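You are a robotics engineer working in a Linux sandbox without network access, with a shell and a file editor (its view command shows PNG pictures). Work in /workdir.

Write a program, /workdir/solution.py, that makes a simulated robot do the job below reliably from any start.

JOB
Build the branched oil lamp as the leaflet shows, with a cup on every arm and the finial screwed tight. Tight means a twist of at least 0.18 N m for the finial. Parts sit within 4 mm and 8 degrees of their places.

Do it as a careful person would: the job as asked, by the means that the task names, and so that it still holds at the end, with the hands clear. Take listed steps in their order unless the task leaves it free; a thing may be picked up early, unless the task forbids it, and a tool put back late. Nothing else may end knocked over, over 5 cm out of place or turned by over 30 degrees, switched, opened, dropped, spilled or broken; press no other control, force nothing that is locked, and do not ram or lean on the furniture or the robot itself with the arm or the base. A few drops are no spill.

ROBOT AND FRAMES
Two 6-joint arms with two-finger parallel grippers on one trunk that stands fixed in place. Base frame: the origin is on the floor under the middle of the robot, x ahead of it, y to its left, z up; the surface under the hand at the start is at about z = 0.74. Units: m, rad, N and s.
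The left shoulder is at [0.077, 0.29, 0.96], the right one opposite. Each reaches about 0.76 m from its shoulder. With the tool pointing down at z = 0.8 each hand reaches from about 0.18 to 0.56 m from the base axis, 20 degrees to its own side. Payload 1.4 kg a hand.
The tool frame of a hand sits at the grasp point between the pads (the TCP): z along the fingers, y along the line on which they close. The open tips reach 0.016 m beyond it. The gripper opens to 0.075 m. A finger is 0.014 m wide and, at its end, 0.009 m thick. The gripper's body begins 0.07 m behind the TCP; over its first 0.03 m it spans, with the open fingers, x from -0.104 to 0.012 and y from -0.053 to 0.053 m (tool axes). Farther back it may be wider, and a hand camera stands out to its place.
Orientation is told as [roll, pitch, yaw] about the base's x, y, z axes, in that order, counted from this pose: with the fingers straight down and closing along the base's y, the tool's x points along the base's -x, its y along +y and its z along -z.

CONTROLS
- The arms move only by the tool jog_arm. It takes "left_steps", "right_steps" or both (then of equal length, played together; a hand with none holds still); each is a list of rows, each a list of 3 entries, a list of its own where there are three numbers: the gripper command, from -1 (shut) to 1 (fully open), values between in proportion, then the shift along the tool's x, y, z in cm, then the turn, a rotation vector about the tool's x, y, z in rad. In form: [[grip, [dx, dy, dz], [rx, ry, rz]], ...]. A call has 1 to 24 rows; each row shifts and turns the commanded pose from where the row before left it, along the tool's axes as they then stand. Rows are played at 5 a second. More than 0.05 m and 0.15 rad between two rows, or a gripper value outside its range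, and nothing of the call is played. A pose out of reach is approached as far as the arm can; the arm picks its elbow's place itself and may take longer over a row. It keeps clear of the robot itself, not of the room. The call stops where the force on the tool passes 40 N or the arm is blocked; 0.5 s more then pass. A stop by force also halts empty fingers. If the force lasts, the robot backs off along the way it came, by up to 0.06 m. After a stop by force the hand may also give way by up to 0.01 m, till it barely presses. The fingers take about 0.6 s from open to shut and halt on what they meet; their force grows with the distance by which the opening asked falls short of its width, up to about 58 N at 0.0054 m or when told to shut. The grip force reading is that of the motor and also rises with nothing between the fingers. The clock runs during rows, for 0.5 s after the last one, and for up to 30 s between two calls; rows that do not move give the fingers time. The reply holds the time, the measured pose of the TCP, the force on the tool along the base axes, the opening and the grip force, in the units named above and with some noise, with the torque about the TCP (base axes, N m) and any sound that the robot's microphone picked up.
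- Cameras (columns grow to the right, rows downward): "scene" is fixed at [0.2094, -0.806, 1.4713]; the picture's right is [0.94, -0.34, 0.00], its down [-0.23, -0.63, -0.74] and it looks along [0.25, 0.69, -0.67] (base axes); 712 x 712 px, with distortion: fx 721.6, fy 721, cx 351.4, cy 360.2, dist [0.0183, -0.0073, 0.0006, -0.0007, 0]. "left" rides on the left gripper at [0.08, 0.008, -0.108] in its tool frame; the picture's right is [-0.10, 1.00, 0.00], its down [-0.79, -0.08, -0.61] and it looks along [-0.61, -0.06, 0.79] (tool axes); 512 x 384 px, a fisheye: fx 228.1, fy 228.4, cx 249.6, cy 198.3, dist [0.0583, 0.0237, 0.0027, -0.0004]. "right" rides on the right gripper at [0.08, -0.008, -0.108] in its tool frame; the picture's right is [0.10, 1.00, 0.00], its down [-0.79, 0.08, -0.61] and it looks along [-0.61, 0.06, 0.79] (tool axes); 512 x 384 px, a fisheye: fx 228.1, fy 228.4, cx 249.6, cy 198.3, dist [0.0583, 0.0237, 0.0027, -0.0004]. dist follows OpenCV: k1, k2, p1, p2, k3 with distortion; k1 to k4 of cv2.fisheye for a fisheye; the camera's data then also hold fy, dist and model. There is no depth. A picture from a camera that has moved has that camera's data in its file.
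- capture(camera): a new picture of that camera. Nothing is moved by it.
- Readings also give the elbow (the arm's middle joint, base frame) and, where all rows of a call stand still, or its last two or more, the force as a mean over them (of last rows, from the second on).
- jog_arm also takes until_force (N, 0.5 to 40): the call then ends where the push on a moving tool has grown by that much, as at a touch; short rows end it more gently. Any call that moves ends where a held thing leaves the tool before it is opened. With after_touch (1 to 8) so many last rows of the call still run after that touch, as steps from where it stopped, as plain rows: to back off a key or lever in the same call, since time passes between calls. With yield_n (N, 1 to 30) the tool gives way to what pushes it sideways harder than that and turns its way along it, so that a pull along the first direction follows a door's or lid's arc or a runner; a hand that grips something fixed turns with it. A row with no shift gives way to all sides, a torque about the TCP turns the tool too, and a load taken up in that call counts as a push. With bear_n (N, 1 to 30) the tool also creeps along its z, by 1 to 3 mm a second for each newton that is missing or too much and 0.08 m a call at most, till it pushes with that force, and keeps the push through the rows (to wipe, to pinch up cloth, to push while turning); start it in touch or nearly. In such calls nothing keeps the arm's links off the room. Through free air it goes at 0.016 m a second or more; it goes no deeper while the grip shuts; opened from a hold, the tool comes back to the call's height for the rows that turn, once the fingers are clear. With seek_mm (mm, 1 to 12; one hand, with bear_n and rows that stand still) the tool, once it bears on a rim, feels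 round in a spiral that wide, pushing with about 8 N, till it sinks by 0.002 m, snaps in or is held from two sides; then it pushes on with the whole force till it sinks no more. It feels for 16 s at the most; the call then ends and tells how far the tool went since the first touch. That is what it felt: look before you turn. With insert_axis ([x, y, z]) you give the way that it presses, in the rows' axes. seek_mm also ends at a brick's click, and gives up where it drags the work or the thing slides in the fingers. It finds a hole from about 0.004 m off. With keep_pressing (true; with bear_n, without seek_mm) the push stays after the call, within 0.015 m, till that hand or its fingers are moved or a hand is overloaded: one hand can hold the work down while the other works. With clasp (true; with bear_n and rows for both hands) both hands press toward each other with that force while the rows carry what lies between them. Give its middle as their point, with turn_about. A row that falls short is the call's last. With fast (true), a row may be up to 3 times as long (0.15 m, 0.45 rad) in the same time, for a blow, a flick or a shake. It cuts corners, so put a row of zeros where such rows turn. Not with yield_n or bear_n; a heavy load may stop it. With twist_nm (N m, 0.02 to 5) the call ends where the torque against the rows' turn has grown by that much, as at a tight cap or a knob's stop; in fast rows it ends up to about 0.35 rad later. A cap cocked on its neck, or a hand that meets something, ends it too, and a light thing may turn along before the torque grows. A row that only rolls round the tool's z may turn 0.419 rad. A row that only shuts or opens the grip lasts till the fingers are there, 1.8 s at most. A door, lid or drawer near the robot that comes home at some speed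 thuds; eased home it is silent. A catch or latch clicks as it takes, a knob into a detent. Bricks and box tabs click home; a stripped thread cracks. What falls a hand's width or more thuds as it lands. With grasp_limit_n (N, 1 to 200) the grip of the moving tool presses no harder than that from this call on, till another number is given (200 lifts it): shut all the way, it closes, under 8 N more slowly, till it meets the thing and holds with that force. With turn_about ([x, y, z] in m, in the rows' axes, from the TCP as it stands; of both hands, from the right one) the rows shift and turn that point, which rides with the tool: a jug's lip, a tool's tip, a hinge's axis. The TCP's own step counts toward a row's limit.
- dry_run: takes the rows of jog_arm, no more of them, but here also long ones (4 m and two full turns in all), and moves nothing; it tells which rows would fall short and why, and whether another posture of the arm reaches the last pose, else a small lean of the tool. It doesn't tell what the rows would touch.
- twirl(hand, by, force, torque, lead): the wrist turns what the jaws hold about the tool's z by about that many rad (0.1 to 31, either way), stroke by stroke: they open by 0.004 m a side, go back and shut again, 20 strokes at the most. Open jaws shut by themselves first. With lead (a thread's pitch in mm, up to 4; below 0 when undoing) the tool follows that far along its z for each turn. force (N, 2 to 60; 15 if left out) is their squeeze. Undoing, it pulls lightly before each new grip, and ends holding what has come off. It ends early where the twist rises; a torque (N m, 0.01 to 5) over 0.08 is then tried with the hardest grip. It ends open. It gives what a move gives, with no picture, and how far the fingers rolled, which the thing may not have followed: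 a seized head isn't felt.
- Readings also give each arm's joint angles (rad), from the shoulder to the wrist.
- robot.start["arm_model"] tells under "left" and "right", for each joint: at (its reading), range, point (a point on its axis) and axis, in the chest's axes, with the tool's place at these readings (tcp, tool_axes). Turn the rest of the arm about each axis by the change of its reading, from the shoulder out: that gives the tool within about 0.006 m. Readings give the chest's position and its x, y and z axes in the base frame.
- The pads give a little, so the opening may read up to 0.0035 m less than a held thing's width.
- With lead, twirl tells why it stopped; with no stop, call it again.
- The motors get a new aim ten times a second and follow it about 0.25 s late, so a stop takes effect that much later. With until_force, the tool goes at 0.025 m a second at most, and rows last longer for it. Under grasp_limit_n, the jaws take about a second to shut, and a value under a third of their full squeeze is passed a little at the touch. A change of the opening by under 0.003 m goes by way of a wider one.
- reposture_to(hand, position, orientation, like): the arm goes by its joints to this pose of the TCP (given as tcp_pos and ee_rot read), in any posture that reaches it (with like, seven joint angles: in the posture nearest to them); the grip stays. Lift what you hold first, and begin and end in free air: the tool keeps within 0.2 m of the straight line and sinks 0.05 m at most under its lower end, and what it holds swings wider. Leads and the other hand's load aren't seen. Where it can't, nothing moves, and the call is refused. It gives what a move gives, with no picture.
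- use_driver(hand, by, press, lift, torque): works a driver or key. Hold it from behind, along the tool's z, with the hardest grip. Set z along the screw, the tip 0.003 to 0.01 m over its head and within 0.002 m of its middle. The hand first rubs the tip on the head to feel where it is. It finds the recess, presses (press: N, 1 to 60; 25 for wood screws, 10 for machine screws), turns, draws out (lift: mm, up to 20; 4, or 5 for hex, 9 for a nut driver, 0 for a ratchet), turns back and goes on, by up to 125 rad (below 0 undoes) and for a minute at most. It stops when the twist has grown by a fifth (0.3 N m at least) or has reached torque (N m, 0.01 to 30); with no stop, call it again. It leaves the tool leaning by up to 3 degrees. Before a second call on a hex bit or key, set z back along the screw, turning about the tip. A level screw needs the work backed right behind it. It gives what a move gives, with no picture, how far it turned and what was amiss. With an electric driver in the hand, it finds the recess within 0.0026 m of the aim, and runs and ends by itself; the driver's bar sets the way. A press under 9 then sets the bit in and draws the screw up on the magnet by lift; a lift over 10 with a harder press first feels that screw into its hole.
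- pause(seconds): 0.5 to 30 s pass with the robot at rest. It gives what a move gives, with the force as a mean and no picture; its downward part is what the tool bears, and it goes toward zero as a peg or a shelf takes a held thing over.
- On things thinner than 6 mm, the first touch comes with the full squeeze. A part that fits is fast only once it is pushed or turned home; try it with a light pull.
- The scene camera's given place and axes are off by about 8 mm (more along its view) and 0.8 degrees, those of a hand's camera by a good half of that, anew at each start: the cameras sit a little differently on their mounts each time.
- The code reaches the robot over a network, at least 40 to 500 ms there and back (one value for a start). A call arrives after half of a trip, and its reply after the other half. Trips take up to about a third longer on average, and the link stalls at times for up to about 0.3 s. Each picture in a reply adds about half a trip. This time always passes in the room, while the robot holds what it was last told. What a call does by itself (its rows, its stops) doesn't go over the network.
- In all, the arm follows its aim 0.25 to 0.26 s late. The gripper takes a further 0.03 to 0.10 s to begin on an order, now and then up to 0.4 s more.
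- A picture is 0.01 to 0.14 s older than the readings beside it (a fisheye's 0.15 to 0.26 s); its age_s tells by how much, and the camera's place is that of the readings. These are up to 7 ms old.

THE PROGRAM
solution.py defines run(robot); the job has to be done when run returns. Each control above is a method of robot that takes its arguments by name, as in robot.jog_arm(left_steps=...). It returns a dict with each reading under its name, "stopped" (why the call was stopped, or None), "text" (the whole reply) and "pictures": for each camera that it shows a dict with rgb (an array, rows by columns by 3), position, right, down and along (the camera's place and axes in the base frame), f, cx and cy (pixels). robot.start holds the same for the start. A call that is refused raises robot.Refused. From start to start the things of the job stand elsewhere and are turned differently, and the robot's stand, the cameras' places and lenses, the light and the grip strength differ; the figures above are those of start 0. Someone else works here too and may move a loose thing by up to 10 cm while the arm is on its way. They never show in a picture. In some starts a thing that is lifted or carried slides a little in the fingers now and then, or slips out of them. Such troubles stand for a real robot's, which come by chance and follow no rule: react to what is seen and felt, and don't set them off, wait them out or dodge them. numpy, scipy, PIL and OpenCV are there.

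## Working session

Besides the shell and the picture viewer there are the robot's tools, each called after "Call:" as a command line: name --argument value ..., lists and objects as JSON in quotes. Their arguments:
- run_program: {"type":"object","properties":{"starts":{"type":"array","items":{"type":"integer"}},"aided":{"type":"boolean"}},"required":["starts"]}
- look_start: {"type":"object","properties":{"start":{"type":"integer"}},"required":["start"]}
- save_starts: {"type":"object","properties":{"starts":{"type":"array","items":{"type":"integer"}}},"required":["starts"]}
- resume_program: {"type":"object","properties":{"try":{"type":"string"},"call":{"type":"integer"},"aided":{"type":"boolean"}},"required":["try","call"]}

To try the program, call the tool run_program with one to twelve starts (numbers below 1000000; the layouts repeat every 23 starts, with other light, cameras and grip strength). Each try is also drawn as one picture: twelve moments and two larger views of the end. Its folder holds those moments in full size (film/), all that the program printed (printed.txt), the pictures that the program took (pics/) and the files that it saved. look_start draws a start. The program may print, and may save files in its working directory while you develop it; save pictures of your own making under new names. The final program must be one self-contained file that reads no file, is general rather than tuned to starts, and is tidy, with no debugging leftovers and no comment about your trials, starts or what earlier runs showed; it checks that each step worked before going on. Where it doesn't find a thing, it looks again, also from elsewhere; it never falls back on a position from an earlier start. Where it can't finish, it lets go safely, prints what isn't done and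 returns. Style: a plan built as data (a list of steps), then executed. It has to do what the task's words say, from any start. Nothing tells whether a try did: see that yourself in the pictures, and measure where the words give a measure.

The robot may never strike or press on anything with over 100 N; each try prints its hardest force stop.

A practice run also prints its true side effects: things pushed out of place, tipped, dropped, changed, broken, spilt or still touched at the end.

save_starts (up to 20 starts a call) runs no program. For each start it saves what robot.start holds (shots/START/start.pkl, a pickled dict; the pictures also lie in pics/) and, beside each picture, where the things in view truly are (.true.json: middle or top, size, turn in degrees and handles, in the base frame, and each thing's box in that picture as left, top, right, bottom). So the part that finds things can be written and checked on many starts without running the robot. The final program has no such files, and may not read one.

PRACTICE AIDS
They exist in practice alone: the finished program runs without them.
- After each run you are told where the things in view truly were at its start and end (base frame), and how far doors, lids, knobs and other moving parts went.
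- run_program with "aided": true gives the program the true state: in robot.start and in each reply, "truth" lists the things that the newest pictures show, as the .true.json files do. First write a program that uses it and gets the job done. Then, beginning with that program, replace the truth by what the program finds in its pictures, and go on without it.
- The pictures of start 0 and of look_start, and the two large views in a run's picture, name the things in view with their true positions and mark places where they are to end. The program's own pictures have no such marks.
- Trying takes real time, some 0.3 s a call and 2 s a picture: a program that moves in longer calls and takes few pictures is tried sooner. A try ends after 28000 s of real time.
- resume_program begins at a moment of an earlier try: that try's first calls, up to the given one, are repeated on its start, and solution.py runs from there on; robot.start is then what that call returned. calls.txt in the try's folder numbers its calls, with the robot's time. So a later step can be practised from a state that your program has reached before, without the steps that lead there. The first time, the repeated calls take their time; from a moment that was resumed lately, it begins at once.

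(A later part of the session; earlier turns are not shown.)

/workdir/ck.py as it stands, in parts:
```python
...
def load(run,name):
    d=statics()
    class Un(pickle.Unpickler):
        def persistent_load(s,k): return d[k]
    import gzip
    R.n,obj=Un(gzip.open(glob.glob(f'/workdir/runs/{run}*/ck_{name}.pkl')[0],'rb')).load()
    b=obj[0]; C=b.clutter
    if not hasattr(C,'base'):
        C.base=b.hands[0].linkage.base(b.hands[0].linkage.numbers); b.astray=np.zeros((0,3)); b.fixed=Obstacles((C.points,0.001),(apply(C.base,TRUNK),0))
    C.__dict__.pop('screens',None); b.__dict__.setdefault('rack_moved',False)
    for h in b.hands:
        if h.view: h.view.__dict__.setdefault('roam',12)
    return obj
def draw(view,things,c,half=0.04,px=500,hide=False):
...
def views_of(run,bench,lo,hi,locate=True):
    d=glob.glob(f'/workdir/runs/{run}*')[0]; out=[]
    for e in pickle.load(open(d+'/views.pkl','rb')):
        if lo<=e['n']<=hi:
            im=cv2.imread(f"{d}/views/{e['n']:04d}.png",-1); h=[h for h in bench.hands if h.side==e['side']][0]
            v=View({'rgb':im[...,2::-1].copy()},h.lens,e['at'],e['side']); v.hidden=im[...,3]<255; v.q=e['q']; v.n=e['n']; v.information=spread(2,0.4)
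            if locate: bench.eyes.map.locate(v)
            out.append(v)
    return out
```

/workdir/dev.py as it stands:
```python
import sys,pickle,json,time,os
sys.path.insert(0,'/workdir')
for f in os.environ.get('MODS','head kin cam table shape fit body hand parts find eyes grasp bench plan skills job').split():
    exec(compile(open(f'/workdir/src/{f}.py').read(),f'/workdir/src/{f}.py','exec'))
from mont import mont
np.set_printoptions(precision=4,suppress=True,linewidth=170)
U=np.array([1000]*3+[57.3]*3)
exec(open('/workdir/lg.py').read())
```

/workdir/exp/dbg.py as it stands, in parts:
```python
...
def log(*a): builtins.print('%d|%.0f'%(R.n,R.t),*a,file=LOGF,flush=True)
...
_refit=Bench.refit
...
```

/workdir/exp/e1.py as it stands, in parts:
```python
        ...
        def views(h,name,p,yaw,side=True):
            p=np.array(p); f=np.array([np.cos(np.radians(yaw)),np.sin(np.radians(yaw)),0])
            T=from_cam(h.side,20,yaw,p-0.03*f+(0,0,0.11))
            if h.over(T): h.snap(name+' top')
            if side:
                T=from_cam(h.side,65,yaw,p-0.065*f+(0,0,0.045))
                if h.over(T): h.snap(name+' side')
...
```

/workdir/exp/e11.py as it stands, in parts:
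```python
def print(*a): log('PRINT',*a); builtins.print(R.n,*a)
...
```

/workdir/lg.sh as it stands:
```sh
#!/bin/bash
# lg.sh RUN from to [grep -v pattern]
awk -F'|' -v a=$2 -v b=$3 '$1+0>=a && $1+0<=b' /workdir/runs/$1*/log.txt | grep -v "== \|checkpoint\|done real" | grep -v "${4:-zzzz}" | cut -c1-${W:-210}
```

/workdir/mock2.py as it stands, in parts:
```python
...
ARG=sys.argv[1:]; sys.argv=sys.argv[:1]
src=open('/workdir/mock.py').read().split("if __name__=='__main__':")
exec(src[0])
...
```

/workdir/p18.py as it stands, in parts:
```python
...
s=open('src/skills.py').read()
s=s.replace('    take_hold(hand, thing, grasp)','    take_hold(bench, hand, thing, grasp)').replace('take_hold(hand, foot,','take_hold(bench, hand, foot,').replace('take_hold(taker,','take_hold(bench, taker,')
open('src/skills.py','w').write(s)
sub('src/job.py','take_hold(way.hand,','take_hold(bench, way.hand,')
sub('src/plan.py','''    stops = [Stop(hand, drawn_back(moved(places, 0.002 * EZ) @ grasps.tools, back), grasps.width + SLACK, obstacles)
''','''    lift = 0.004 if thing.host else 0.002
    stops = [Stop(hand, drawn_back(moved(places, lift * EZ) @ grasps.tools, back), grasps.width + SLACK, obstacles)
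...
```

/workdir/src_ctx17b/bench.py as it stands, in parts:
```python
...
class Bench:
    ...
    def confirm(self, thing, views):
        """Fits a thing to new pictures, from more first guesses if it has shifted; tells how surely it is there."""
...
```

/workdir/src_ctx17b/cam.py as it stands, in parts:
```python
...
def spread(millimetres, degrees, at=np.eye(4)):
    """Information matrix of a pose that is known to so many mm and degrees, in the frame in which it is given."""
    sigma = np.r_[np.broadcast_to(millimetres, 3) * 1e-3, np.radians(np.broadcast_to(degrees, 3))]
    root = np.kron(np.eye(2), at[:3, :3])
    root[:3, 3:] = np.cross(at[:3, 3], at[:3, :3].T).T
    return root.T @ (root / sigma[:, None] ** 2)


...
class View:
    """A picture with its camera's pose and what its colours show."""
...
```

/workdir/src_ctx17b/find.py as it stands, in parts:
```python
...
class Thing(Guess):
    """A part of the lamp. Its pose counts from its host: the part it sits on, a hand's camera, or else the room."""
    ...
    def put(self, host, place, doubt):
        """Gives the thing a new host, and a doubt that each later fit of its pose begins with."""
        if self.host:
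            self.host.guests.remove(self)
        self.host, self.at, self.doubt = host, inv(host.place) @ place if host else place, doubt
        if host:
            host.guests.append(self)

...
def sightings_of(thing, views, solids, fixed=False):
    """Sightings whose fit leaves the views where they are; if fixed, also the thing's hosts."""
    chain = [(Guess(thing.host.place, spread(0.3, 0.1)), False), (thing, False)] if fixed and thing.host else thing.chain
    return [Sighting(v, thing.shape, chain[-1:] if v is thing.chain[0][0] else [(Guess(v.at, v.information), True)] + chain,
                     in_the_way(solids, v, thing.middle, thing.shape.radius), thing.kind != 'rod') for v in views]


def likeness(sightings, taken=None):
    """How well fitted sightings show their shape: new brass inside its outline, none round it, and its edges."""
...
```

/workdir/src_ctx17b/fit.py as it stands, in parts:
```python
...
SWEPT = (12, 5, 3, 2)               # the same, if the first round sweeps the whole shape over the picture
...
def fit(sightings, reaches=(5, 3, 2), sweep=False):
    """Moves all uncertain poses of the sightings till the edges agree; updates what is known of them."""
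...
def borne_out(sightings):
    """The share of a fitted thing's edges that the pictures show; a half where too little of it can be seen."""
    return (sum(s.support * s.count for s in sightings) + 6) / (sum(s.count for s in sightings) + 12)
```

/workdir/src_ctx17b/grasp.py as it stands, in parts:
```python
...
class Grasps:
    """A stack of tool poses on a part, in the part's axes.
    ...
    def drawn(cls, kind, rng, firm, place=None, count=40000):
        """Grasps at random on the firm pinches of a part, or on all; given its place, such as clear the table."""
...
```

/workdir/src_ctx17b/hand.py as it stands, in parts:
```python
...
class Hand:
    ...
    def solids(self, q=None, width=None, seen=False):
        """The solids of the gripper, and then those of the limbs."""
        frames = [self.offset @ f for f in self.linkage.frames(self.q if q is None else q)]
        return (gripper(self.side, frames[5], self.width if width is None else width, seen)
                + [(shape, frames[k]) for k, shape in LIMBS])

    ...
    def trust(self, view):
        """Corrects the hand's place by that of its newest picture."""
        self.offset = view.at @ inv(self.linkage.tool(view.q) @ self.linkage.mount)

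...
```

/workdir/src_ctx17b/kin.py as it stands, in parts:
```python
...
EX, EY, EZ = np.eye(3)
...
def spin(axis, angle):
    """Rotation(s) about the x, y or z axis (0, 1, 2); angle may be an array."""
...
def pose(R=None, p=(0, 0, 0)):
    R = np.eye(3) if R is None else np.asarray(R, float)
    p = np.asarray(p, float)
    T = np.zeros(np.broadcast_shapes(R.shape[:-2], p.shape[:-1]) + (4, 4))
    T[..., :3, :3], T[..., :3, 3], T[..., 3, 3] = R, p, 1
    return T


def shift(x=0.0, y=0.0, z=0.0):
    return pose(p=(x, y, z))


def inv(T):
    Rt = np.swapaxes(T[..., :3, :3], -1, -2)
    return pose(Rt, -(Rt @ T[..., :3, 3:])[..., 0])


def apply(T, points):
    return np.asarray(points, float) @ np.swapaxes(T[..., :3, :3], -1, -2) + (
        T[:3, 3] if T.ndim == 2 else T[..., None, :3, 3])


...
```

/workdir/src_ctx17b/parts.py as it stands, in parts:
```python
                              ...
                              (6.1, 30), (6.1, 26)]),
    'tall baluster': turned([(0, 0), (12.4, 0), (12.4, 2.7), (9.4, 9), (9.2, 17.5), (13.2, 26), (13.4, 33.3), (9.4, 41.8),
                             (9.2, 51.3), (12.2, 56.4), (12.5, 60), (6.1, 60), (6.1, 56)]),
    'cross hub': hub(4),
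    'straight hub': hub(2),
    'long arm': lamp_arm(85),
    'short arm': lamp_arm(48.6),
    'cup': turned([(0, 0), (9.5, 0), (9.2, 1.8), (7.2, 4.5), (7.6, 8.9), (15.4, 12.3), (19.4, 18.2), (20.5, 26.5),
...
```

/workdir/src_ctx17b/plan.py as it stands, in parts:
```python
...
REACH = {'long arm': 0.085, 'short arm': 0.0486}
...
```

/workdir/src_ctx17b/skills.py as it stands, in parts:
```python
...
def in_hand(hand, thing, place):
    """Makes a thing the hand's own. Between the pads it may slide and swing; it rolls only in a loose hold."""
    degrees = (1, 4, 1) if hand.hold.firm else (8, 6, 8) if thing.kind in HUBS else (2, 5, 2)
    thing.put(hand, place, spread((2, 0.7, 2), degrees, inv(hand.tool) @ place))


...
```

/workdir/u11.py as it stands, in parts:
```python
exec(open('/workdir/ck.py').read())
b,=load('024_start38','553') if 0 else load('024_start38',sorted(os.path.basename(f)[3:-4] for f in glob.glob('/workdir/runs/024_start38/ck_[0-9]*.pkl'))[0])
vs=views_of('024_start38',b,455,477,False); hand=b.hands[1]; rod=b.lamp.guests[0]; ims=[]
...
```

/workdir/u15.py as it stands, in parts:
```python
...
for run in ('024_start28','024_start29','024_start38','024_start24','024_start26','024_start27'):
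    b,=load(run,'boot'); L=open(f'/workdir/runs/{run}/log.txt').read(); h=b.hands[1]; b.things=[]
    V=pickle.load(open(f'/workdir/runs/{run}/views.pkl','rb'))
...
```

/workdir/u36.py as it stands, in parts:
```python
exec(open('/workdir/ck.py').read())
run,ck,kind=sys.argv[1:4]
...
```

```bash
cd /workdir && cat > w4.py <<'E'
exec(open('/workdir/ck.py').read())
import re
nums=lambda s:[float(x) for x in re.findall(r'-?\d+\.?\d*(?:e-?\d+)?',s)]
def events(run):
    L=open(f'/workdir/runs/{run}/log.txt').read().split('\n'); cup=False
    for l in L:
        if ' > ' in l: cup=' > seat' in l and 'cup' in l; side=l.split()[3] if cup else None
        if cup and ' off ' in l: off=(int(l.split('|')[0]),nums(l.split(' off ')[1]))
        if cup and 'plugged' in l: yield side,off,int(l.split('|')[0]),nums(l.split('plugged')[1])
def mk(d,e,b):
    im=cv2.imread(f"{d}/views/{e['n']:04d}.png",-1); h=[h for h in b.hands if h.side==e['side']][0]
    v=View({'rgb':im[...,2::-1].copy()},h.lens,e['at'],e['side']); v.hidden=im[...,3]<255; v.q=e['q']; v.n=e['n']; v.information=spread(2,0.4); v.roam=12; v.model=e['model']
    return v
def cases(run):
    d=f'/workdir/runs/{run}'
    cks=sorted(int(f.split('_')[-1][:-4]) for f in glob.glob(d+'/ck_[0-9]*.pkl'))
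    E=pickle.load(open(d+'/views.pkl','rb'))
    for side,(n0,off),n1,S in events(run):
        later=[c for c in cks if c>=n1] or cks[-1:]
        if not later: continue
        b=load(run,later[0])[0]
        hand=[h for h in b.hands if h.side==side][0]
        for h in b.hands:
            if h.load: b.things.remove(h.load); h.load.put(None,h.load.place,h.load.doubt)
        own=[e for e in E if e['n']<=n0 and e['side']==side][-1]
        V0=[mk(d,e,b) for e in E if own['n']<=e['n']<=n0]
        own1=[e for e in E if e['n']<=n1 and e['side']==side][-1]
        V1=[mk(d,e,b) for e in E if own1['n']<=e['n']<=n1]
        tool=V0[0].at@inv(hand.linkage.mount)
        arms=[(np.linalg.norm(apply(a.place,np.array([REACH[a.kind],0,0.055]))-tool[:3,3]),a) for a in b.things if a.kind in REACH and a.host]
        if not arms: continue
        dist,arm=min(arms,key=lambda e:e[0])
        if dist>0.025: continue
        for g in list(arm.guests): b.things.remove(g); g.put(None,g.place,g.doubt)
        if arm.kind=='long arm': b.things=[t for t in b.things if not(t.host and (t.kind in('tall baluster','straight hub','short arm','bowl','finial') or t.host.kind=='short arm'))]
        seat=shift(x=REACH[arm.kind],z=0.0245)
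        place=arm.place@seat; place=pose(place[:3,:3],tool[:3,3]-0.0235*place[:3,2]); 
        hand.view=V0[0]; hand.q=V0[0].q; hand.trust(V0[0]); hand.hold=Grasps.drawn('cup',b.rng,True)[0]
        cup=Thing('cup',place); b.things.append(cup); in_hand(hand,cup,place)
        b.confirm(cup,V0[:1]); 
        for _ in range(2): seen=_refit(b,[cup,arm,arm.host],V0,True,apply(arm.place@seat,0.0075*EZ))
        q0=[round(float(borne_out(seen[t])),2) for t in (cup,arm)]
        for v in V1:
            v0=[u for u in V0 if u.side==v.side][-1]; v.at=v0.at@inv(v0.model)@v.model; v.roam=5
        hand.view=V1[0]; hand.q=V1[0].q; hand.trust(V1[0])
        yield b,hand,cup,arm,seat,V1,n1,S,q0
if __name__=='__main__':
  ims=[]
  for run in sys.argv[1:]:
    for b,hand,cup,arm,seat,V,n,S,q0 in cases(run):
        links=[l for l,_ in cup.chain+arm.chain]+V; start=[l.at for l in links]; out=[]
        h=(cup.place-arm.place@seat)[2,3]; mouth=apply(cup.place,np.zeros(3)); row=[]
        for d in (0,0.0075):
            for l,a in zip(links,start): l.at=a
            for v in V: v.information=spread(2,0.4)
            arm.at=arm.at@pose(spin(1,(d-h)/REACH[arm.kind]))
            seen=_refit(b,[cup,arm],V,False,mouth); Sx=seen[arm]
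            near=sum(s.support*s.count for s in Sx)
            out.append('%.2f l%.2f z%5.1f'%(borne_out(Sx),likeness(Sx),1e3*(cup.place-arm.place@seat)[2,3]))
        row=[draw(v,[],mouth,0.025,128) for v in V[-1:]]
        im=np.hstack(row).copy(); cv2.putText(im,'%s %d'%(run[-3:],n),(2,10),0,0.35,(0,255,255),1); ims.append(im)
        print(run[-3:],n,arm.kind[0],'q0',q0,'h%5.1f S%5.1f'%(h*1e3,S[2]),'|',' | '.join(out),'dist %.2f'%np.linalg.norm(V[-1].at[:3,3]-mouth),flush=True)
  while len(ims)%12: ims.append(ims[0]*0)
  cv2.imwrite('/workdir/v/m%s.png'%sys.argv[1][:3],np.vstack([np.hstack(ims[i:i+12]) for i in range(0,len(ims),12)])[...,::-1])
E
export OMP_NUM_THREADS=1; (time python3 w4.py 030_start102 030_start113 030_start106 028_start84 028_start81 029_start99 > v/a.txt 2>&1) 2>&1 | grep real & (python3 w4.py 031_start118 031_start131 031_start133 031_start128 031_start125 031_start136 > v/b.txt 2>&1); wait; cat v/a.txt v/b.txt | cut -c1-150
```

```text
real	0m23.045s
583|0   fit cup [-0.2 -0.2  0.2  0.   0.2  0. ] l=0.24 s=0.45/61 loc [0]
102 570 l q0 [0.54, 0.47] h  3.1 S -2.7 | 0.41 l0.38 z -0.2 | 0.37 l0.36 z  7.3 dist 0.24
669|0   fit cup [ 0.3  0.4 -0.3  0.2 -0.1  0. ] l=0.41 s=0.64/64 loc [0]
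102 621 l q0 [0.7, 0.71] h -2.6 S -1.3 | 0.73 l0.77 z -0.8 | 0.27 l0.05 z  7.5 dist 0.22
669|0   fit cup [-0.2 -0.1  0.2  0.1  0.3  0. ] l=0.19 s=0.52/59 loc [0]
102 656 l q0 [0.37, 0.55] h -0.2 S  2.5 | 0.29 l0.16 z  0.4 | 0.38 l0.52 z  8.3 dist 0.18
1052|0   fit cup [ 0.1  0.1 -1.  -0.3 -0.3 -0. ] l=0.82 s=0.87/48 loc [0]
102 707 l q0 [0.8, 0.65] h -2.5 S -1.1 | 0.62 l0.64 z  0.7 | 0.48 l0.53 z  2.2 dist 0.18
1052|0   fit cup [ 0.1  0.1 -0.8  0.  -0.1 -0. ] l=0.69 s=0.83/32 loc [0]
102 741 l q0 [0.76, 0.7] h  1.0 S -0.3 | 0.73 l0.59 z -0.2 | 0.45 l0.42 z  5.2 dist 0.19
1052|0   fit cup [ 0.8 -1.5 -0.6 -0.8 -0.6  0. ] l=0.65 s=0.78/74 loc [0]
102 777 l q0 [0.77, 0.62] h  0.1 S -0.8 | 0.57 l0.57 z -0.4 | 0.22 l0.10 z  7.4 dist 0.17
1052|0   fit cup [ 0.2 -0.2 -0.1  0.1 -0.1 -0. ] l=0.57 s=0.67/67 loc [0]
102 1027 s q0 [0.7, 0.65] h  0.4 S -0.1 | 0.66 l0.61 z  0.2 | 0.27 l0.16 z  7.0 dist 0.20
541|0   fit cup [ 0.3 -0.2 -0.2 -0.3 -0.2 -0. ] l=0.16 s=0.58/63 loc [0]
113 528 l q0 [0.56, 0.59] h  1.1 S  1.0 | 0.35 l0.34 z -0.1 | 0.56 l0.65 z  7.5 dist 0.24
1006|0   fit cup [-0.   0.2  0.1  0.1 -0.1  0. ] l=0.24 s=0.60/64 loc [0]
113 670 l q0 [0.65, 0.58] h -0.8 S -0.5 | 0.44 l0.43 z -0.6 | 0.27 l0.07 z  7.0 dist 0.23
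1006|0   fit cup [ 0.4 -0.4 -0.2 -0.5 -0.5  0. ] l=0.68 s=0.84/35 loc [0]
113 707 l q0 [0.82, 0.7] h -1.0 S -0.3 | 0.68 l0.65 z -0.1 | 0.29 l0.15 z  7.2 dist 0.15
1006|0   fit cup [ 0.1 -0.3 -0.1  0.  -0.4 -0. ] l=0.74 s=0.76/56 loc [0]
113 748 l q0 [0.68, 0.68] h  0.5 S  0.6 | 0.62 l0.69 z -0.5 | 0.25 l0.21 z  7.6 dist 0.18
734|0   fit cup [ 0.1  0.2  0.1  0.1  0.1 -0. ] l=0.20 s=0.52/62 loc [0]
106 687 l q0 [0.65, 0.65] h -1.9 S  1.9 | 0.54 l0.59 z  0.6 | 0.31 l0.24 z  8.3 dist 0.24
734|0   fit cup [ 0.2  0.4 -0.7 -0.   0.1  0. ] l=-0.12 s=0.71/42 loc [0]
106 721 l q0 [0.83, 0.62] h -1.7 S -0.1 | 0.60 l0.54 z -0.3 | 0.29 l0.17 z  6.7 dist 0.24
1083|0   fit cup [ 0.1  0.1 -0.1 -0.   0.1 -0. ] l=0.32 s=0.60/53 loc [0]
106 860 l q0 [0.66, 0.72] h -0.9 S -0.7 | 0.67 l0.62 z -0.8 | 0.31 l0.16 z  6.5 dist 0.18
1083|0   fit cup [ 0.1 -0.1 -0.1 -0.2 -0.  -0. ] l=0.52 s=0.66/72 loc [0]
106 896 l q0 [0.71, 0.6] h  0.1 S  0.2 | 0.66 l0.73 z  0.3 | 0.21 l0.09 z  7.5 dist 0.21
617|0   fit cup [ 0.4  0.1 -0.4 -0.1 -0.2 -0. ] l=0.12 s=0.59/49 loc [0]
t84 607 l q0 [0.57, 0.66] h -2.8 S -3.2 | 0.62 l0.68 z -0.3 | 0.26 l0.23 z  6.2 dist 0.23
911|0   fit cup [ 0.2 -0.2 -0.1 -0.7 -0.7  0.1] l=0.34 s=0.71/24 loc [0]
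t84 657 l q0 [0.77, 0.61] h -0.4 S  0.3 | 0.60 l0.63 z  0.0 | 0.27 l-0.09 z  7.6 dist 0.22
911|0   fit cup [ 0.1  0.  -0.  -0.1  0.4 -0. ] l=0.19 s=0.45/63 loc [0]
t84 693 l q0 [0.52, 0.65] h  2.7 S  8.0 | 0.32 l0.26 z -0.4 | 0.47 l0.44 z  7.9 dist 0.25
911|0   fit cup [ 0.1  0.3  0.2  0.  -0.1  0. ] l=0.17 s=0.40/63 loc [0]
t84 704 l q0 [0.62, 0.55] h -1.5 S -0.3 | 0.54 l0.42 z -0.1 | 0.24 l0.12 z  6.4 dist 0.24
911|0   fit cup [-0.4 -0.2  0.2  0.   0.4  0. ] l=0.61 s=0.74/71 loc [0]
t84 744 l q0 [0.69, 0.76] h -0.7 S  0.5 | 0.74 l0.81 z  0.6 | 0.29 l0.23 z  7.2 dist 0.23
1476|0   fit cup [ 0.3 -0.3 -0.3 -0.2 -0.2  0. ] l=0.51 s=0.54/68 loc [0]
t84 1229 s q0 [0.76, 0.65] h  0.7 S  0.5 | 0.68 l0.69 z  0.3 | 0.23 l0.10 z  8.4 dist 0.23
1476|0   fit cup [ 0.1  0.2  0.   0.2 -0.1  0. ] l=0.44 s=0.50/74 loc [0]
t84 1266 s q0 [0.7, 0.59] h  1.0 S  0.4 | 0.71 l0.63 z  0.3 | 0.25 l0.16 z  7.5 dist 0.14
545|0   fit cup [ 0.1  0.3 -0.3 -0.  -0.2  0. ] l=0.48 s=0.60/36 loc [0]
t81 532 l q0 [0.65, 0.69] h -0.9 S -0.3 | 0.68 l0.51 z -0.0 | 0.34 l0.10 z  7.1 dist 0.22
878|0   fit cup [-0.1 -0.1  0.1 -0.2  0.1 -0. ] l=0.21 s=0.62/47 loc [0]
t81 588 l q0 [0.63, 0.68] h  5.5 S 10.1 | 0.39 l0.34 z -1.7 | 0.67 l0.66 z  8.3 dist 0.25
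878|0   fit cup [ 0.1 -0.1 -0.1 -0.2 -0.  -0. ] l=0.21 s=0.63/48 loc [0]
t81 626 l q0 [0.74, 0.55] h -0.1 S  1.0 | 0.57 l0.53 z  0.2 | 0.26 l0.12 z  6.7 dist 0.25
878|0   fit cup [-0.3 -0.2  0.2 -0.3  0.1  0. ] l=0.51 s=0.59/63 loc [0]
t81 667 l q0 [0.68, 0.76] h -0.8 S  0.9 | 0.78 l0.77 z  0.9 | 0.31 l0.33 z  8.9 dist 0.24
878|0   fit cup [ 0.4  0.3 -0.4 -0.3 -0.2  0. ] l=0.52 s=0.68/69 loc [0]
t81 707 l q0 [0.73, 0.82] h  0.1 S  0.9 | 0.81 l0.70 z  1.1 | 0.54 l0.58 z  7.5 dist 0.19
797|0   fit cup [-0.  -0.1  0.1 -0.1 -0.1 -0. ] l=-0.01 s=0.64/59 loc [0]
t99 597 l q0 [0.66, 0.62] h  1.3 S  4.9 | 0.28 l0.13 z -2.1 | 0.57 l0.53 z  8.4 dist 0.21
797|0   fit cup [-0.  -0.1  0.1  0.   0.   0. ] l=0.03 s=0.64/59 loc [0]
t99 608 l q0 [0.72, 0.66] h -2.4 S -1.6 | 0.71 l0.70 z -0.7 | 0.37 l0.10 z  6.9 dist 0.26
797|0   fit cup [-0.2 -0.1  0.2  0.1  0.2 -0. ] l=0.42 s=0.62/43 loc [0]
t99 641 l q0 [0.65, 0.77] h -0.7 S -0.4 | 0.75 l0.71 z -0.1 | 0.30 l0.18 z  7.4 dist 0.22
797|0   fit cup [ 0.4  0.2 -0.5 -0.2 -0.3 -0. ] l=0.55 s=0.76/66 loc [0]
t99 674 l q0 [0.78, 0.76] h -0.2 S  0.6 | 0.72 l0.69 z -0.4 | 0.25 l0.06 z  7.5 dist 0.22
797|0   fit cup [ 0.6  0.3 -0.5 -0.1 -0.2 -0. ] l=0.52 s=0.73/54 loc [0]
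t99 710 l q0 [0.75, 0.73] h -0.4 S -0.7 | 0.81 l0.86 z  0.5 | 0.45 l0.34 z  7.1 dist 0.13
656|0   fit cup [-0.2 -0.1  0.2 -0.2  0.  -0. ] l=0.01 s=0.51/48 loc [0]
118 598 l q0 [0.38, 0.69] h  2.0 S 11.4 | 0.42 l0.22 z  0.7 | 0.63 l0.64 z  7.8 dist 0.20
656|0   fit cup [ 0.1 -0.1 -0.   0.   0.1 -0. ] l=-0.00 s=0.60/56 loc [0]
118 643 l q0 [0.6, 0.65] h-10.3 S -4.0 | 0.28 l-0.03 z -0.2 | 0.21 l-0.00 z  7.8 dist 0.21
828|0   fit cup [ 0.5  0.5 -0.6  0.1  0.3  0. ] l=0.43 s=0.68/40 loc [0]
118 786 l q0 [0.7, 0.68] h -5.9 S  3.2 | 0.77 l0.78 z -0.1 | 0.32 l0.27 z  6.8 dist 0.16
828|0   fit cup [ 0.1  0.  -0.2 -0.   0.2 -0. ] l=0.58 s=0.73/40 loc [0]
118 800 l q0 [0.66, 0.66] h  1.6 S  6.4 | 0.38 l0.07 z  1.4 | 0.52 l0.53 z  9.0 dist 0.15
828|0   fit cup [ 0.6  0.5 -0.5  0.1  0.  -0. ] l=0.50 s=0.82/26 loc [0]
118 813 l q0 [0.8, 0.73] h -5.6 S  3.4 | 0.81 l0.83 z -0.0 | 0.31 l0.26 z  6.7 dist 0.16
828|0   fit cup [ 0.4  0.3 -0.4  0.   0.  -0. ] l=0.63 s=0.75/54 loc [0]
118 826 l q0 [0.65, 0.71] h -6.3 S  6.2 | 0.68 l0.60 z -0.2 | 0.34 l0.12 z  7.0 dist 0.13
953|0   fit cup [ 0.5  0.1 -0.3 -0.5 -0.3 -0. ] l=0.59 s=0.81/63 loc [0]
118 940 l q0 [0.81, 0.77] h -4.9 S  0.3 | 0.65 l0.67 z -0.0 | 0.33 l0.19 z  5.3 dist 0.24
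1091|0   fit cup [-0.4  0.7  0.7 -0.   0.3 -0. ] l=0.15 s=0.64/60 loc [0]
118 1080 l q0 [0.74, 0.66] h -5.1 S -0.3 | 0.66 l0.72 z -0.3 | 0.32 l0.23 z  7.1 dist 0.24
1091|0   fit cup [ 0.4  0.1 -0.2 -0.   0.  -0. ] l=0.77 s=0.85/79 loc [0]
118 1123 l q0 [0.81, 0.71] h -3.9 S -0.6 | 0.61 l0.58 z -0.4 | 0.16 l0.23 z  7.1 dist 0.21
1091|0   fit cup [0.1 0.4 0.1 1.  0.3 0.1] l=0.42 s=0.80/30 loc [0]
118 1164 l q0 [0.68, 0.61] h -1.2 S -1.2 | 0.73 l0.78 z -0.0 | 0.35 l0.25 z  6.2 dist 0.14
790|0   fit cup [ 0.1  0.  -0.2  0.2 -0.1  0. ] l=0.64 s=0.65/36 loc [0]
131 638 l q0 [0.72, 0.53] h -5.6 S  6.5 | 0.60 l0.55 z  0.4 | 0.44 l0.28 z  7.4 dist 0.20
790|0   fit cup [ 0.1  0.2  0.2 -0.3 -0.3 -0. ] l=0.68 s=0.75/33 loc [0]
131 650 l q0 [0.73, 0.63] h -6.0 S -0.0 | 0.34 l0.20 z  0.3 | 0.38 l0.17 z  8.2 dist 0.25
790|0   fit cup [ 0.3  0.6 -0.6  0.1  0.2 -0. ] l=0.54 s=0.70/63 loc [0]
131 691 l q0 [0.72, 0.59] h -6.2 S  2.6 | 0.68 l0.74 z -0.1 | 0.26 l0.05 z  8.4 dist 0.18
790|0   fit cup [-0.1  0.2  0.1  0.4  0.6 -0. ] l=0.40 s=0.53/11 loc [0]
131 731 l q0 [0.73, 0.71] h -3.2 S  1.4 | 0.71 l0.73 z -0.7 | 0.28 l0.20 z  7.6 dist 0.16
790|0   fit cup [ 1.7  0.4 -0.7  0.  -0.1 -0. ] l=0.54 s=0.61/75 loc [0]
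131 777 l q0 [0.71, 0.69] h -3.0 S  0.0 | 0.27 l-0.00 z -1.0 | 0.37 l0.20 z  6.2 dist 0.23
992|0   fit cup [-0.   0.   0.  -0.1 -0.   0. ] l=0.45 s=0.49/55 loc [0]
131 928 l q0 [0.47, 0.72] h  1.1 S  1.6 | 0.22 l-0.06 z  1.1 | 0.31 l0.09 z  7.6 dist 0.23
992|0   fit cup [ 1.2  0.2 -1.1  0.2 -0.6 -0.1] l=0.55 s=0.65/47 loc [0]
131 942 l q0 [0.76, 0.69] h -4.1 S  9.0 | 0.66 l0.68 z  0.6 | 0.27 l0.22 z  6.1 dist 0.24
992|0   fit cup [-0.3 -0.   0.4  0.2  0.3  0. ] l=0.63 s=0.67/55 loc [0]
131 961 l q0 [0.49, 0.61] h -3.2 S  9.8 | 0.60 l0.63 z -0.5 | 0.29 l0.12 z  7.8 dist 0.24
1157|0   fit cup [ 0.   0.  -0.1 -0.5  0.2  0.1] l=0.52 s=0.59/62 loc [0]
131 1109 l q0 [0.7, 0.77] h  2.2 S  7.9 | 0.16 l-0.08 z  0.3 | 0.18 l-0.09 z  8.0 dist 0.25
1157|0   fit cup [ 0.1 -0.1 -0.1 -0.5  0.2  0. ] l=0.62 s=0.70/57 loc [0]
131 1132 l q0 [0.75, 0.7] h  2.8 S  9.3 | 0.21 l0.07 z  0.2 | 0.66 l0.64 z  9.1 dist 0.23
1157|0   fit cup [ 0.2  0.1 -0.1  0.7 -0.1 -0.1] l=0.47 s=0.62/62 loc [0]
131 1150 l q0 [0.71, 0.68] h  0.0 S  3.1 | 0.72 l0.76 z  0.5 | 0.24 l0.25 z  9.8 dist 0.22
1315|0   fit cup [ 0.8  0.4 -0.2 -0.2 -0.1 -0. ] l=0.69 s=0.73/76 loc [0]
131 1302 l q0 [0.71, 0.68] h -1.2 S  0.0 | 0.23 l0.06 z -0.8 | 0.27 l0.13 z  6.6 dist 0.21
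1315|0   fit cup [ 0.2 -0.3 -0.1 -0.1  0.1  0. ] l=0.78 s=0.78/75 loc [0]
131 1377 l q0 [0.78, 0.64] h  2.1 S  1.0 | 0.55 l0.60 z -0.6 | 0.28 l0.31 z  6.7 dist 0.17
744|0   fit cup [ 0.2  0.   0.  -0.3 -0.3  0. ] l=0.16 s=0.57/46 loc [0]
133 555 l q0 [0.43, 0.53] h  5.7 S  7.5 | 0.30 l0.19 z -0.2 | 0.25 l0.16 z  7.1 dist 0.23
744|0   fit cup [ 0.3  0.2  0.1  0.1 -0.5  0. ] l=0.17 s=0.44/62 loc [0]
133 571 l q0 [0.54, 0.66] h -5.3 S  0.5 | 0.68 l0.66 z -1.8 | 0.28 l0.02 z  7.2 dist 0.26
744|0   fit cup [-0.2  0.   0.1  0.  -0.2 -0. ] l=0.53 s=0.72/26 loc [0]
133 617 l q0 [0.62, 0.71] h -3.9 S  0.1 | 0.68 l0.65 z -0.0 | 0.27 l0.07 z  7.4 dist 0.25
744|0   fit cup [ 0.4 -0.5 -0.1 -0.   0.3 -0. ] l=0.62 s=0.58/47 loc [0]
133 661 l q0 [0.61, 0.63] h -1.8 S -0.3 | 0.66 l0.72 z -0.5 | 0.20 l0.05 z  7.3 dist 0.16
744|0   fit cup [ 0.3 -0.2 -0.3 -0.  -0.1  0. ] l=0.56 s=0.71/66 loc [0]
133 698 l q0 [0.74, 0.67] h -3.7 S  3.5 | 0.66 l0.71 z  0.5 | 0.26 l0.06 z  7.3 dist 0.22
744|0   fit cup [ 0.3 -0.  -0.1 -0.3 -0.5  0. ] l=0.51 s=0.51/66 loc [0]
133 714 l q0 [0.56, 0.64] h -2.6 S  7.2 | 0.62 l0.66 z  1.3 | 0.23 l0.20 z  8.0 dist 0.26
744|0   fit cup [-0.7  0.2  0.3  0.1  0.1 -0. ] l=0.76 s=0.69/56 loc [0]
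133 730 l q0 [0.67, 0.63] h -1.4 S  0.6 | 0.65 l0.73 z -0.1 | 0.24 l0.07 z  8.0 dist 0.22
1099|0   fit cup [ 0.2 -0.2 -0.2 -0.2  0.1  0. ] l=0.57 s=0.68/67 loc [0]
133 1032 s q0 [0.72, 0.67] h  0.6 S  1.8 | 0.65 l0.65 z  0.7 | 0.26 l0.14 z  7.7 dist 0.25
1099|0   fit cup [ 0.4 -0.8 -0.4  0.2 -0.1  0. ] l=0.60 s=0.69/71 loc [0]
133 1085 s q0 [0.65, 0.62] h -0.8 S -1.3 | 0.31 l0.08 z -0.3 | 0.22 l0.11 z  7.6 dist 0.13
685|0   fit cup [ 0.   0.2 -0.2  0.4 -0.2  0. ] l=0.27 s=0.62/32 loc [0]
128 630 l q0 [0.66, 0.64] h -4.7 S -0.3 | 0.66 l0.72 z  0.2 | 0.34 l0.19 z  5.5 dist 0.20
685|0   fit cup [ 0.1 -0.1  0.  -1.2 -0.6  0.1] l=0.36 s=0.61/16 loc [0]
128 667 l q0 [0.37, 0.51] h 12.5 S  6.1 | 0.19 l-0.06 z  1.7 | 0.24 l0.07 z  8.7 dist 0.16
685|0   fit cup [ 0.8 -1.3 -1.5  0.5 -0.3 -0. ] l=0.42 s=0.64/64 loc [0]
128 679 l q0 [0.63, 0.52] h -3.0 S  4.3 | 0.55 l0.49 z -0.3 | 0.19 l0.13 z  7.3 dist 0.12
1219|0   fit cup [-0.3 -0.3  0.3 -0.1  0.1 -0. ] l=-0.08 s=0.56/59 loc [0]
128 729 l q0 [0.62, 0.58] h -2.6 S -1.3 | 0.34 l0.29 z  1.8 | 0.43 l0.42 z  7.5 dist 0.24
1219|0   fit cup [ 0.4 -0.4 -0.3 -0.  -0.4  0. ] l=0.55 s=0.67/68 loc [0]
128 764 l q0 [0.67, 0.68] h -2.7 S  0.1 | 0.67 l0.72 z  0.4 | 0.19 l0.11 z  7.0 dist 0.17
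1219|0   fit cup [-0.  -0.   0.   0.9  0.2 -0. ] l=0.78 s=0.80/76 loc [0]
128 803 l q0 [0.78, 0.71] h -2.3 S  3.5 | 0.62 l0.65 z -0.0 | 0.28 l0.04 z  5.7 dist 0.24
1219|0   fit cup [-0.4 -0.   0.1 -0.1  0.1 -0. ] l=0.61 s=0.70/74 loc [0]
128 817 l q0 [0.68, 0.63] h -4.4 S -0.6 | 0.47 l0.60 z  1.2 | 0.21 l-0.06 z  7.8 dist 0.25
1219|0   fit cup [ 0.2 -0.4 -0.2 -0.1 -0.3 -0. ] l=0.55 s=0.57/72 loc [0]
128 1096 s q0 [0.7, 0.59] h -1.6 S -0.6 | 0.59 l0.60 z -0.6 | 0.19 l0.07 z  7.8 dist 0.16
1219|0   fit cup [ 0.5 -0.5 -0.2  0.3 -0.2 -0. ] l=0.64 s=0.63/76 loc [0]
128 1134 s q0 [0.71, 0.62] h  0.5 S  2.1 | 0.48 l0.37 z -0.0 | 0.25 l0.17 z  7.0 dist 0.19
683|0   fit cup [ 0.2  0.2  0.2  1.1 -1.4  0.1] l=0.08 s=0.48/48 loc [0]
125 544 l q0 [0.49, 0.7] h -2.1 S  3.0 | 0.60 l0.61 z  1.5 | 0.59 l0.61 z  6.7 dist 0.24
683|0   fit cup [-0.2 -0.3  0.3  0.2 -0.4  0. ] l=0.10 s=0.51/61 loc [0]
125 557 l q0 [0.46, 0.71] h -5.0 S  2.2 | 0.79 l0.77 z  1.6 | 0.72 l0.73 z  4.7 dist 0.23
683|0   fit cup [ 0.3  0.2 -0.3  0.2  0.1 -0. ] l=0.40 s=0.67/38 loc [0]
125 597 l q0 [0.66, 0.61] h -5.2 S -0.6 | 0.72 l0.73 z -0.2 | 0.35 l0.25 z  5.7 dist 0.21
683|0   fit cup [ 0.5  0.  -0.5 -0.5 -0.4 -0. ] l=0.49 s=0.61/64 loc [0]
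125 637 l q0 [0.72, 0.66] h -4.1 S -1.0 | 0.67 l0.74 z  1.2 | 0.22 l0.15 z  8.5 dist 0.17
683|0   fit cup [ 0.   0.  -0.2 -0.2 -0.1  0. ] l=0.68 s=0.85/36 loc [0]
125 673 l q0 [0.73, 0.74] h -4.7 S -1.5 | 0.79 l0.64 z -0.4 | 0.54 l0.46 z  5.0 dist 0.21
1315|0   fit cup [ 0.4 -0.5 -0.3  0.3 -0.3  0. ] l=0.52 s=0.60/72 loc [0]
125 1069 s q0 [0.68, 0.59] h -0.4 S -0.4 | 0.57 l0.56 z -0.3 | 0.23 l0.08 z  7.9 dist 0.23
1315|0   fit cup [ 0.1 -0.3 -0.2  0.  -0.2 -0. ] l=0.61 s=0.71/71 loc [0]
125 1106 s q0 [0.77, 0.68] h  0.7 S -0.1 | 0.71 l0.74 z -0.0 | 0.24 l0.14 z  7.1 dist 0.14
748|0   fit cup [ 0.5  0.   0.1  1.1 -0.7  0.1] l=0.05 s=0.68/31 loc [0]
136 549 l q0 [0.38, 0.68] h  0.2 S -0.3 | 0.56 l0.46 z  0.8 | 0.72 l0.72 z  6.4 dist 0.18
748|0   fit cup [ 0.2 -0.1 -0.1  0.  -0.  -0. ] l=0.57 s=0.75/64 loc [0]
136 588 l q0 [0.7, 0.77] h -2.5 S -1.0 | 0.76 l0.77 z -0.7 | 0.34 l0.31 z  5.7 dist 0.18
748|0   fit cup [ 0.1 -0.5 -0.2 -0.   0.2 -0. ] l=0.41 s=0.78/13 loc [0]
136 629 l q0 [0.56, 0.61] h -1.3 S  0.5 | 0.68 l0.75 z -0.3 | 0.29 l0.03 z  8.1 dist 0.17
748|0   fit cup [ 0.1 -0.  -0.  -0.1  0.3  0. ] l=0.73 s=0.79/72 loc [0]
136 676 l q0 [0.73, 0.73] h -2.8 S  3.9 | 0.58 l0.67 z -0.1 | 0.25 l0.20 z  9.2 dist 0.13
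748|0   fit cup [ 0.4 -0.4 -0.2 -0.1 -0.  -0. ] l=0.61 s=0.81/38 loc [0]
136 691 l q0 [0.77, 0.7] h -1.7 S  0.4 | 0.68 l0.79 z  0.2 | 0.19 l0.08 z  8.3 dist 0.15
871|0   fit cup [ 0.1 -0.1 -0.1 -0.3  0.1  0. ] l=0.42 s=0.68/45 loc [0]
136 975 s q0 [0.69, 0.68] h -0.5 S -0.7 | 0.63 l0.73 z -0.5 | 0.24 l0.27 z  7.1 dist 0.14
```

```bash
cd /workdir && cat > w5.py <<'E'
exec(open('/workdir/w4.py').read().split("if __name__")[0])
BAD={'102 570','102 656','113 528','t84 693','t81 588','t99 597','118 598','118 643','118 800','131 777','131 928','131 1109','131 1132','131 1302','133 555','133 1085','128 667'}
log=lambda *a:None
for run in sys.argv[1:]:
    for b,hand,cup,arm,seat,V,n,S,q0 in cases(run):
        links=[l for l,_ in cup.chain+arm.chain]+V; start=[l.at for l in links]; res=[]
        h=(cup.place-arm.place@seat)[2,3]; mouth=apply(cup.place,np.zeros(3))
        for variant in range(3):
          out=[]
          for d in (0,0.0075):
            for l,a in zip(links,start): l.at=a
            for v in V: v.information=spread(2,0.4)
            arm.at=arm.at@pose(spin(1,(d-h)/REACH[arm.kind]))
            if variant==0: Sx=_refit(b,[cup,arm],V,False,mouth)[arm]
            else:
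                arm.information=arm.doubt
                Sx=sightings_of(arm,V,b.solids([arm])+b.clutter.screens,True)
                fit(Sx,*[(),(SWEPT,True)][variant-1])
            out.append((borne_out(Sx)+likeness(Sx),1e3*(cup.place-arm.place@seat)[2,3]))
          res.append(out)
        name='%s %d'%(run[-3:],n)
        ok=[max(o)[0]>0.85 and max(o)[1]<4 for o in res]
        if name in BAD or not all(ok) or min(max(o)[0] for o in res)<1: print(name,'BAD' if name in BAD else '   ',' || '.join('%s %.2f z%4.1f, %.2f z%4.1f'%('NY'[int(k)],*o[0],*o[1]) for k,o in zip(ok,res)),flush=True)
E
export OMP_NUM_THREADS=1; (python3 w5.py 030_start102 030_start113 030_start106 028_start84 028_start81 029_start99 028_start71 028_start86 029_start98 029_start97 029_start108 > v/a.txt 2>&1) & (python3 w5.py 031_start118 031_start131 031_start133 031_start128 031_start125 031_start136 > v/b.txt 2>&1); wait; cat v/a.txt v/b.txt | cut -c1-150
```

```text
102 570 BAD N 0.79 z-0.2, 0.74 z 7.3 || N 0.81 z-2.8, 0.73 z 7.3 || N 0.76 z-2.9, 0.80 z 7.9
102 656 BAD N 0.45 z 0.4, 0.90 z 8.3 || N 0.58 z-0.4, 1.12 z 7.9 || N 0.62 z-0.6, 1.08 z 7.7
113 528 BAD N 0.69 z-0.1, 1.21 z 7.5 || N 0.82 z 0.9, 1.21 z 7.7 || N 0.89 z 3.2, 1.21 z 7.8
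113 670     Y 0.87 z-0.6, 0.34 z 7.0 || Y 0.93 z-0.6, 0.40 z 6.2 || Y 0.91 z-0.4, 0.60 z 4.9
t84 693 BAD N 0.57 z-0.4, 0.91 z 7.9 || N 0.89 z 0.9, 0.93 z 8.0 || N 0.85 z 1.1, 1.04 z 9.1
t84 704     Y 0.96 z-0.1, 0.36 z 6.4 || Y 0.97 z-0.2, 0.71 z 4.7 || Y 1.03 z-0.7, 0.86 z 3.8
t81 588 BAD N 0.73 z-1.7, 1.34 z 8.3 || N 1.17 z 0.9, 1.47 z 9.9 || N 1.36 z 4.1, 1.45 z 9.6
t81 626     Y 1.10 z 0.2, 0.38 z 6.7 || Y 0.92 z-1.1, 0.53 z 5.9 || Y 0.94 z-0.9, 0.84 z 3.4
t99 597 BAD N 0.41 z-2.1, 1.10 z 8.4 || N 0.65 z-2.5, 1.12 z 8.9 || N 0.99 z 5.6, 1.17 z 9.3
t71 523     Y 0.91 z 0.6, 0.23 z 8.6 || Y 0.92 z 0.8, 0.24 z 8.6 || Y 0.90 z 0.3, 0.76 z 2.8
t98 689     N 0.82 z 0.5, 0.45 z 7.2 || Y 0.99 z-0.0, 0.52 z 6.8 || Y 1.00 z-0.2, 0.61 z 6.3
108 701     N 1.12 z 2.0, 1.23 z 6.6 || Y 1.46 z 0.4, 1.32 z 5.4 || Y 1.51 z 0.1, 1.42 z 2.9
118 598 BAD N 0.64 z 0.7, 1.27 z 7.8 || N 1.10 z 2.8, 1.33 z 8.0 || N 1.28 z 3.6, 1.32 z 7.9
118 643 BAD N 0.25 z-0.2, 0.20 z 7.8 || N 0.30 z-1.3, 0.24 z 8.2 || N 0.44 z 0.6, 0.27 z 7.5
118 800 BAD N 0.44 z 1.4, 1.05 z 9.0 || N 0.54 z 0.9, 1.16 z 7.9 || N 0.88 z 2.1, 1.21 z 7.7
131 650     N 0.54 z 0.3, 0.55 z 8.2 || N 0.52 z-1.4, 0.55 z 8.1 || N 0.37 z 0.1, 0.56 z 9.7
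131 777 BAD N 0.27 z-1.0, 0.57 z 6.2 || N 0.44 z-1.3, 0.61 z 4.9 || Y 1.43 z-0.9, 0.66 z 4.4
131 928 BAD N 0.16 z 1.1, 0.41 z 7.6 || N 0.28 z 1.5, 0.51 z 7.6 || N 0.74 z 2.8, 1.21 z 7.3
131 1109 BAD N 0.08 z 0.3, 0.09 z 8.0 || N 0.27 z-4.0, 0.40 z 6.3 || N 0.46 z 1.1, 1.35 z 5.5
131 1132 BAD N 0.27 z 0.2, 1.30 z 9.1 || N 0.89 z 3.3, 1.26 z 9.2 || N 1.31 z 7.6, 1.28 z 9.1
131 1302 BAD N 0.29 z-0.8, 0.40 z 6.6 || N 0.67 z-0.3, 0.42 z 6.5 || Y 1.32 z-0.7, 0.46 z 5.7
133 555 BAD N 0.49 z-0.2, 0.41 z 7.1 || N 0.61 z-0.8, 0.59 z 7.6 || N 0.61 z-0.8, 0.85 z10.2
133 1085 BAD N 0.39 z-0.3, 0.33 z 7.6 || N 0.41 z-0.6, 0.37 z 6.3 || N 0.58 z-0.2, 0.57 z 5.4
128 667 BAD N 0.14 z 1.7, 0.31 z 8.7 || N 0.21 z 1.6, 0.62 z 9.8 || N 0.46 z 3.0, 0.77 z11.5
128 729     N 0.63 z 1.8, 0.85 z 7.5 || N 0.73 z 1.6, 0.90 z 6.9 || N 0.75 z 2.1, 0.89 z 6.8
128 1134     Y 0.85 z-0.0, 0.42 z 7.0 || N 0.84 z-0.2, 0.82 z 5.2 || Y 0.88 z-0.1, 0.84 z 5.1
125 544     Y 1.22 z 1.5, 1.20 z 6.7 || Y 1.25 z 2.6, 1.18 z 6.3 || N 1.20 z 2.1, 1.21 z 6.9
136 549     N 1.02 z 0.8, 1.45 z 6.4 || N 1.43 z 5.9, 1.43 z 6.4 || N 1.44 z 5.6, 1.42 z 6.2
```

```bash
cd /workdir && W=200 ./lg.sh 031_start133 1047 1099 "plan_" | cut -c1-200 | head -60; W=200 ./lg.sh 031_start125 1285 1330 "plan_\|glide" | cut -c1-200 | head -50
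```

```text
1047|2531   fit cup [ 0.7 -0.3 -0.4  0.1 -0.1 -0. ] l=0.77 s=0.71/74 loc [1]
1047|2531  > seat left cup pivot -0.00 drop 0.000 tilt 35
1050|2540   fit cup [-0.1  0.1  0.1  0.1  0.  -0. ] l=0.81 s=0.74/72 loc [1]
1053|2546   fit cup [-1.1  2.   1.9 -0.4 -0.1  0. ] l=0.76 s=0.72/70,0.87/28 | short arm [-1.   0.8  2.1 -1.3 -1.3 -0.4] l=0.67 s=0.75/167,0.66/121 | straight hub [ 0.1  0.5  1.2 -0.1 -0.1 -1.5] l=0.5
1053|2546   off [-1.2   3.87 22.57 -0.9   0.26  0.42]
1057|2562    settle [ 0.9 -0.1  1.9] [0.2 0.3 1.2] [-0.1 -1.3 -0.1] [-0.   0.4 -1.5]
1061|2566   fit cup [ 0.7 -0.1 -2.2  0.2  0.8 -0. ] l=0.49 s=0.69/74,0.58/39,0.65/77 | short arm [ 0.9  1.4 -1.5  2.   1.7 -0.6] l=0.65 s=0.65/134,0.48/86,0.72/132 | straight hub [ 0.9  1.7 -1.7  0.  
1061|2566   off [ 0.6  -0.2   0.93  1.51 -1.3   0.55]
1062|2571    settle [ 0.3 -0.5 -0.7]
1063|2573   tap [-5.4  -2.61] [-3.91 -4.6  -1.65]
1064|2575   tap [5.4 2.6] [ 7.16  0.67 -2.18]
1065|2577   tap [0. 0.] [ 1.11 -3.02 -0.82]
1066|2579   tap [-0.52  0.47] [ 0.74 -2.93 -1.24]
1067|2581   tap [ 0.09 -0.99] [ 2.09 -3.13 -0.86]
1068|2583   tap [0.74 0.96] [ 2.52 -1.9  -0.77]
1069|2585   tap [-1.38 -0.24] [-0.82 -3.26 -0.86]
1070|2587   tap [ 1.32 -0.84] [ 2.47 -3.6  -0.5 ]
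1071|2589   tap [-0.45  1.66] [-0.08 -1.99 -0.29]
1072|2591   tap [-0.85 -1.64] [ 0.15 -3.04 -0.44]
1073|2593   tap [1.86 0.68] [ 3.48 -0.84 -0.04]
1074|2595   tap [-1.94  0.8 ] [-1.28 -1.26  0.01]
1075|2597   tap [ 0.94 -2.  ] [ 2.58 -3.51  0.18]
1076|2599   tap [0.69 2.22] [ 1.2  -0.03  0.37]
1077|2601   tap [-2.1  -1.22] [-1.12 -3.05 -0.05]
1078|2603   tap [ 2.47 -0.54] [ 3.61 -2.13  0.06]
1079|2605   tap [-1.51  2.14] [ 0.05 -0.37  0.3 ]
1080|2608   tap [-0.35 -2.69] [ 0.31 -4.64  0.19]
1081|2610   tap [2.14 1.81] [4.3  0.07 0.33]
1082|2612   tap [-2.88  0.12] [-2.43  0.13 -6.43]
1083|2616    glide [-0.9  0.2  3.8] F [ 1. -3.  2.] w 38.6
1083|2616   pushed 0.7914739619431232
1085|2616   fit cup [-0.5  0.7 -0.7  0.3  0.5  0. ] l=0.64 s=0.00/0,0.65/54 | short arm [-0.3 -0.4  0.7 -1.6  0.9 -2.6] l=0.12 s=0.37/33,0.32/123 loc [0, 0]
1085|2616   plugged [ 0.35 -0.63 -1.3  -0.42  1.5   2.58]
1085|2616   end [ 0.35 -0.63 -1.3  -0.42  1.5   2.58]
1086|2617    glide [-0.2  0.1  0. ] F [0. 0. 1.] w 38.6
1087|2618    SOUND ['heard: thud']
1088|2620    glide [-1.3  1.1  0.5] F [-2.  1. -3.] w 47.6
1090|2620   fit cup [ 0.1 -0.2  0.1 -0.1 -0.4  0.2] l=0.08 s=0.00/0,0.25/93 loc [0, 0]
1099|2641   fit short arm [ 0.2 -0.4  0.4 -0.6 -0.6  0. ] l=0.04 s=0.27/96,0.09/41,0.24/56 loc [1, 1, 1]
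1099|2641   fit cup [0.1 0.3 0.  0.4 0.3 0.2] l=0.06 s=0.23/97,0.16/97,0.22/103 loc [1, 1, 1]
1099|2641 PRINT mount cup 6 of 6: the cup does not sit on the short arm
1287|3212    settle [-0.6  1.   1.9] [-0.4  0.8  0.6]
1288|3213   regrip 200 off [0.54 0.88 0.64] w 25.5
1289|3214   tighten 0.050 0.024 off [0.76 0.73 0.67] F [-1.1 -1.2  0.6] T [-0.06  0.    0.19] 0.19 w 25.1
1290|3215   tighten 0.100 0.064 off [0.83 0.46 0.8 ] F [1.6 1.  1.5] T [0.01 0.4  0.2 ] 0.15 w 25.1
1291|3216   tighten 0.150 0.116 off [0.9  0.46 0.61] F [2.1 0.4 2. ] T [-0.07  0.    0.24] 0.24 w 25.1
1292|3218   tighten 0.200 0.161 off [0.98 0.59 0.58] F [-1.5 -0.6 -0.1] T [0.02 0.14 0.3 ] 0.28 w 25.1
1293|3219   tighten 0.250 0.211 off [0.94 0.5  0.59] F [ 3.  -0.3  3.1] T [0.03 0.36 0.29] 0.25 w 25.1
1294|3220   tighten 0.300 0.254 off [1.01 0.63 0.49] F [ 0.9 -0.3  1.1] T [0.04 0.33 0.32] 0.28 w 25.1
1295|3221   tighten 0.350 0.307 off [1.28 0.46 0.65] F [2.4 2.4 1.6] T [-0.06  0.06  0.29] 0.28 w 25.1
1296|3222   tighten 0.400 0.346 off [1.06 0.68 0.77] F [7.8 5.6 4.1] T [-0.22  0.08  0.42] 0.42 w 25.1
1297|3223   tighten 0.450 0.397 off [1.21 0.51 0.46] F [2.2 0.5 2. ] T [0.04 0.32 0.4 ] 0.36 w 25.1
1297|3223   end [ -1.44   0.09   1.02   0.59   0.97 -23.13]
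1302|3227   fit finial [-0.1 -0.3  0.  -0.1 -0.  -0.3] l=0.50 s=0.64/101,0.73/94 loc [0, 0]
1302|3227   sits [ 0.11  0.14 -0.28  0.13 -0.   -0.5 ]
1309|3245   fit cup [ 0.8  0.3  0.1  0.9  0.1 -0.6] l=0.13 s=0.02/25,0.00/0,0.38/91 loc [1, 1, 1]
1315|3258   fit long arm [-0.1  0.1  0.1 -0.9  0.8  0.4] l=0.17 s=0.32/138,0.36/74,0.24/112 loc [1, 1, 1]
1315|3258   fit cup [ 0.3  0.2  0.   0.9  0.1 -0.3] l=0.08 s=0.18/93,0.27/107,0.14/93 loc [1, 1, 1]
1315|3258 PRINT inspect the lamp: the cup does not sit on the long arm
1325|3280  search 5 found [('cup', [270.0, -69.0, 754.0], 0.64)] missing {}
1325|3280  search 5 found [] missing {}
1325|3280 PRINT mount cup 6 of 6: no cup can be taken
1325|3280 PRINT mount cup 6 of 6: no cup can be taken
1325|3280 PRINT mount cup 6 of 6: no cup can be taken
1325|3280 PRINT mount cup 6 of 6: no cup can be taken
1325|3280 PRINT mount cup 6 of 6: no cup can be taken
1325|3280 PRINT mount cup 6 of 6: no cup can be taken
1325|3280 PRINT mount cup 6 of 6: no cup can be taken
1325|3280 PRINT mount cup 6 of 6: no cup can be taken
1325|3280 PRINT mount cup 6 of 6: no cup can be taken
1325|3280 PRINT mount cup 6 of 6: no cup can be taken
1325|3280 PRINT mount cup 6 of 6: no cup can be taken
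1325|3280 PRINT mount cup 6 of 6: no cup can be taken
1327|3317 PRINT undone ['mount cup 6 of 6'] 5
1327|3317 end real 3580 wait 3081 cpu 430
```

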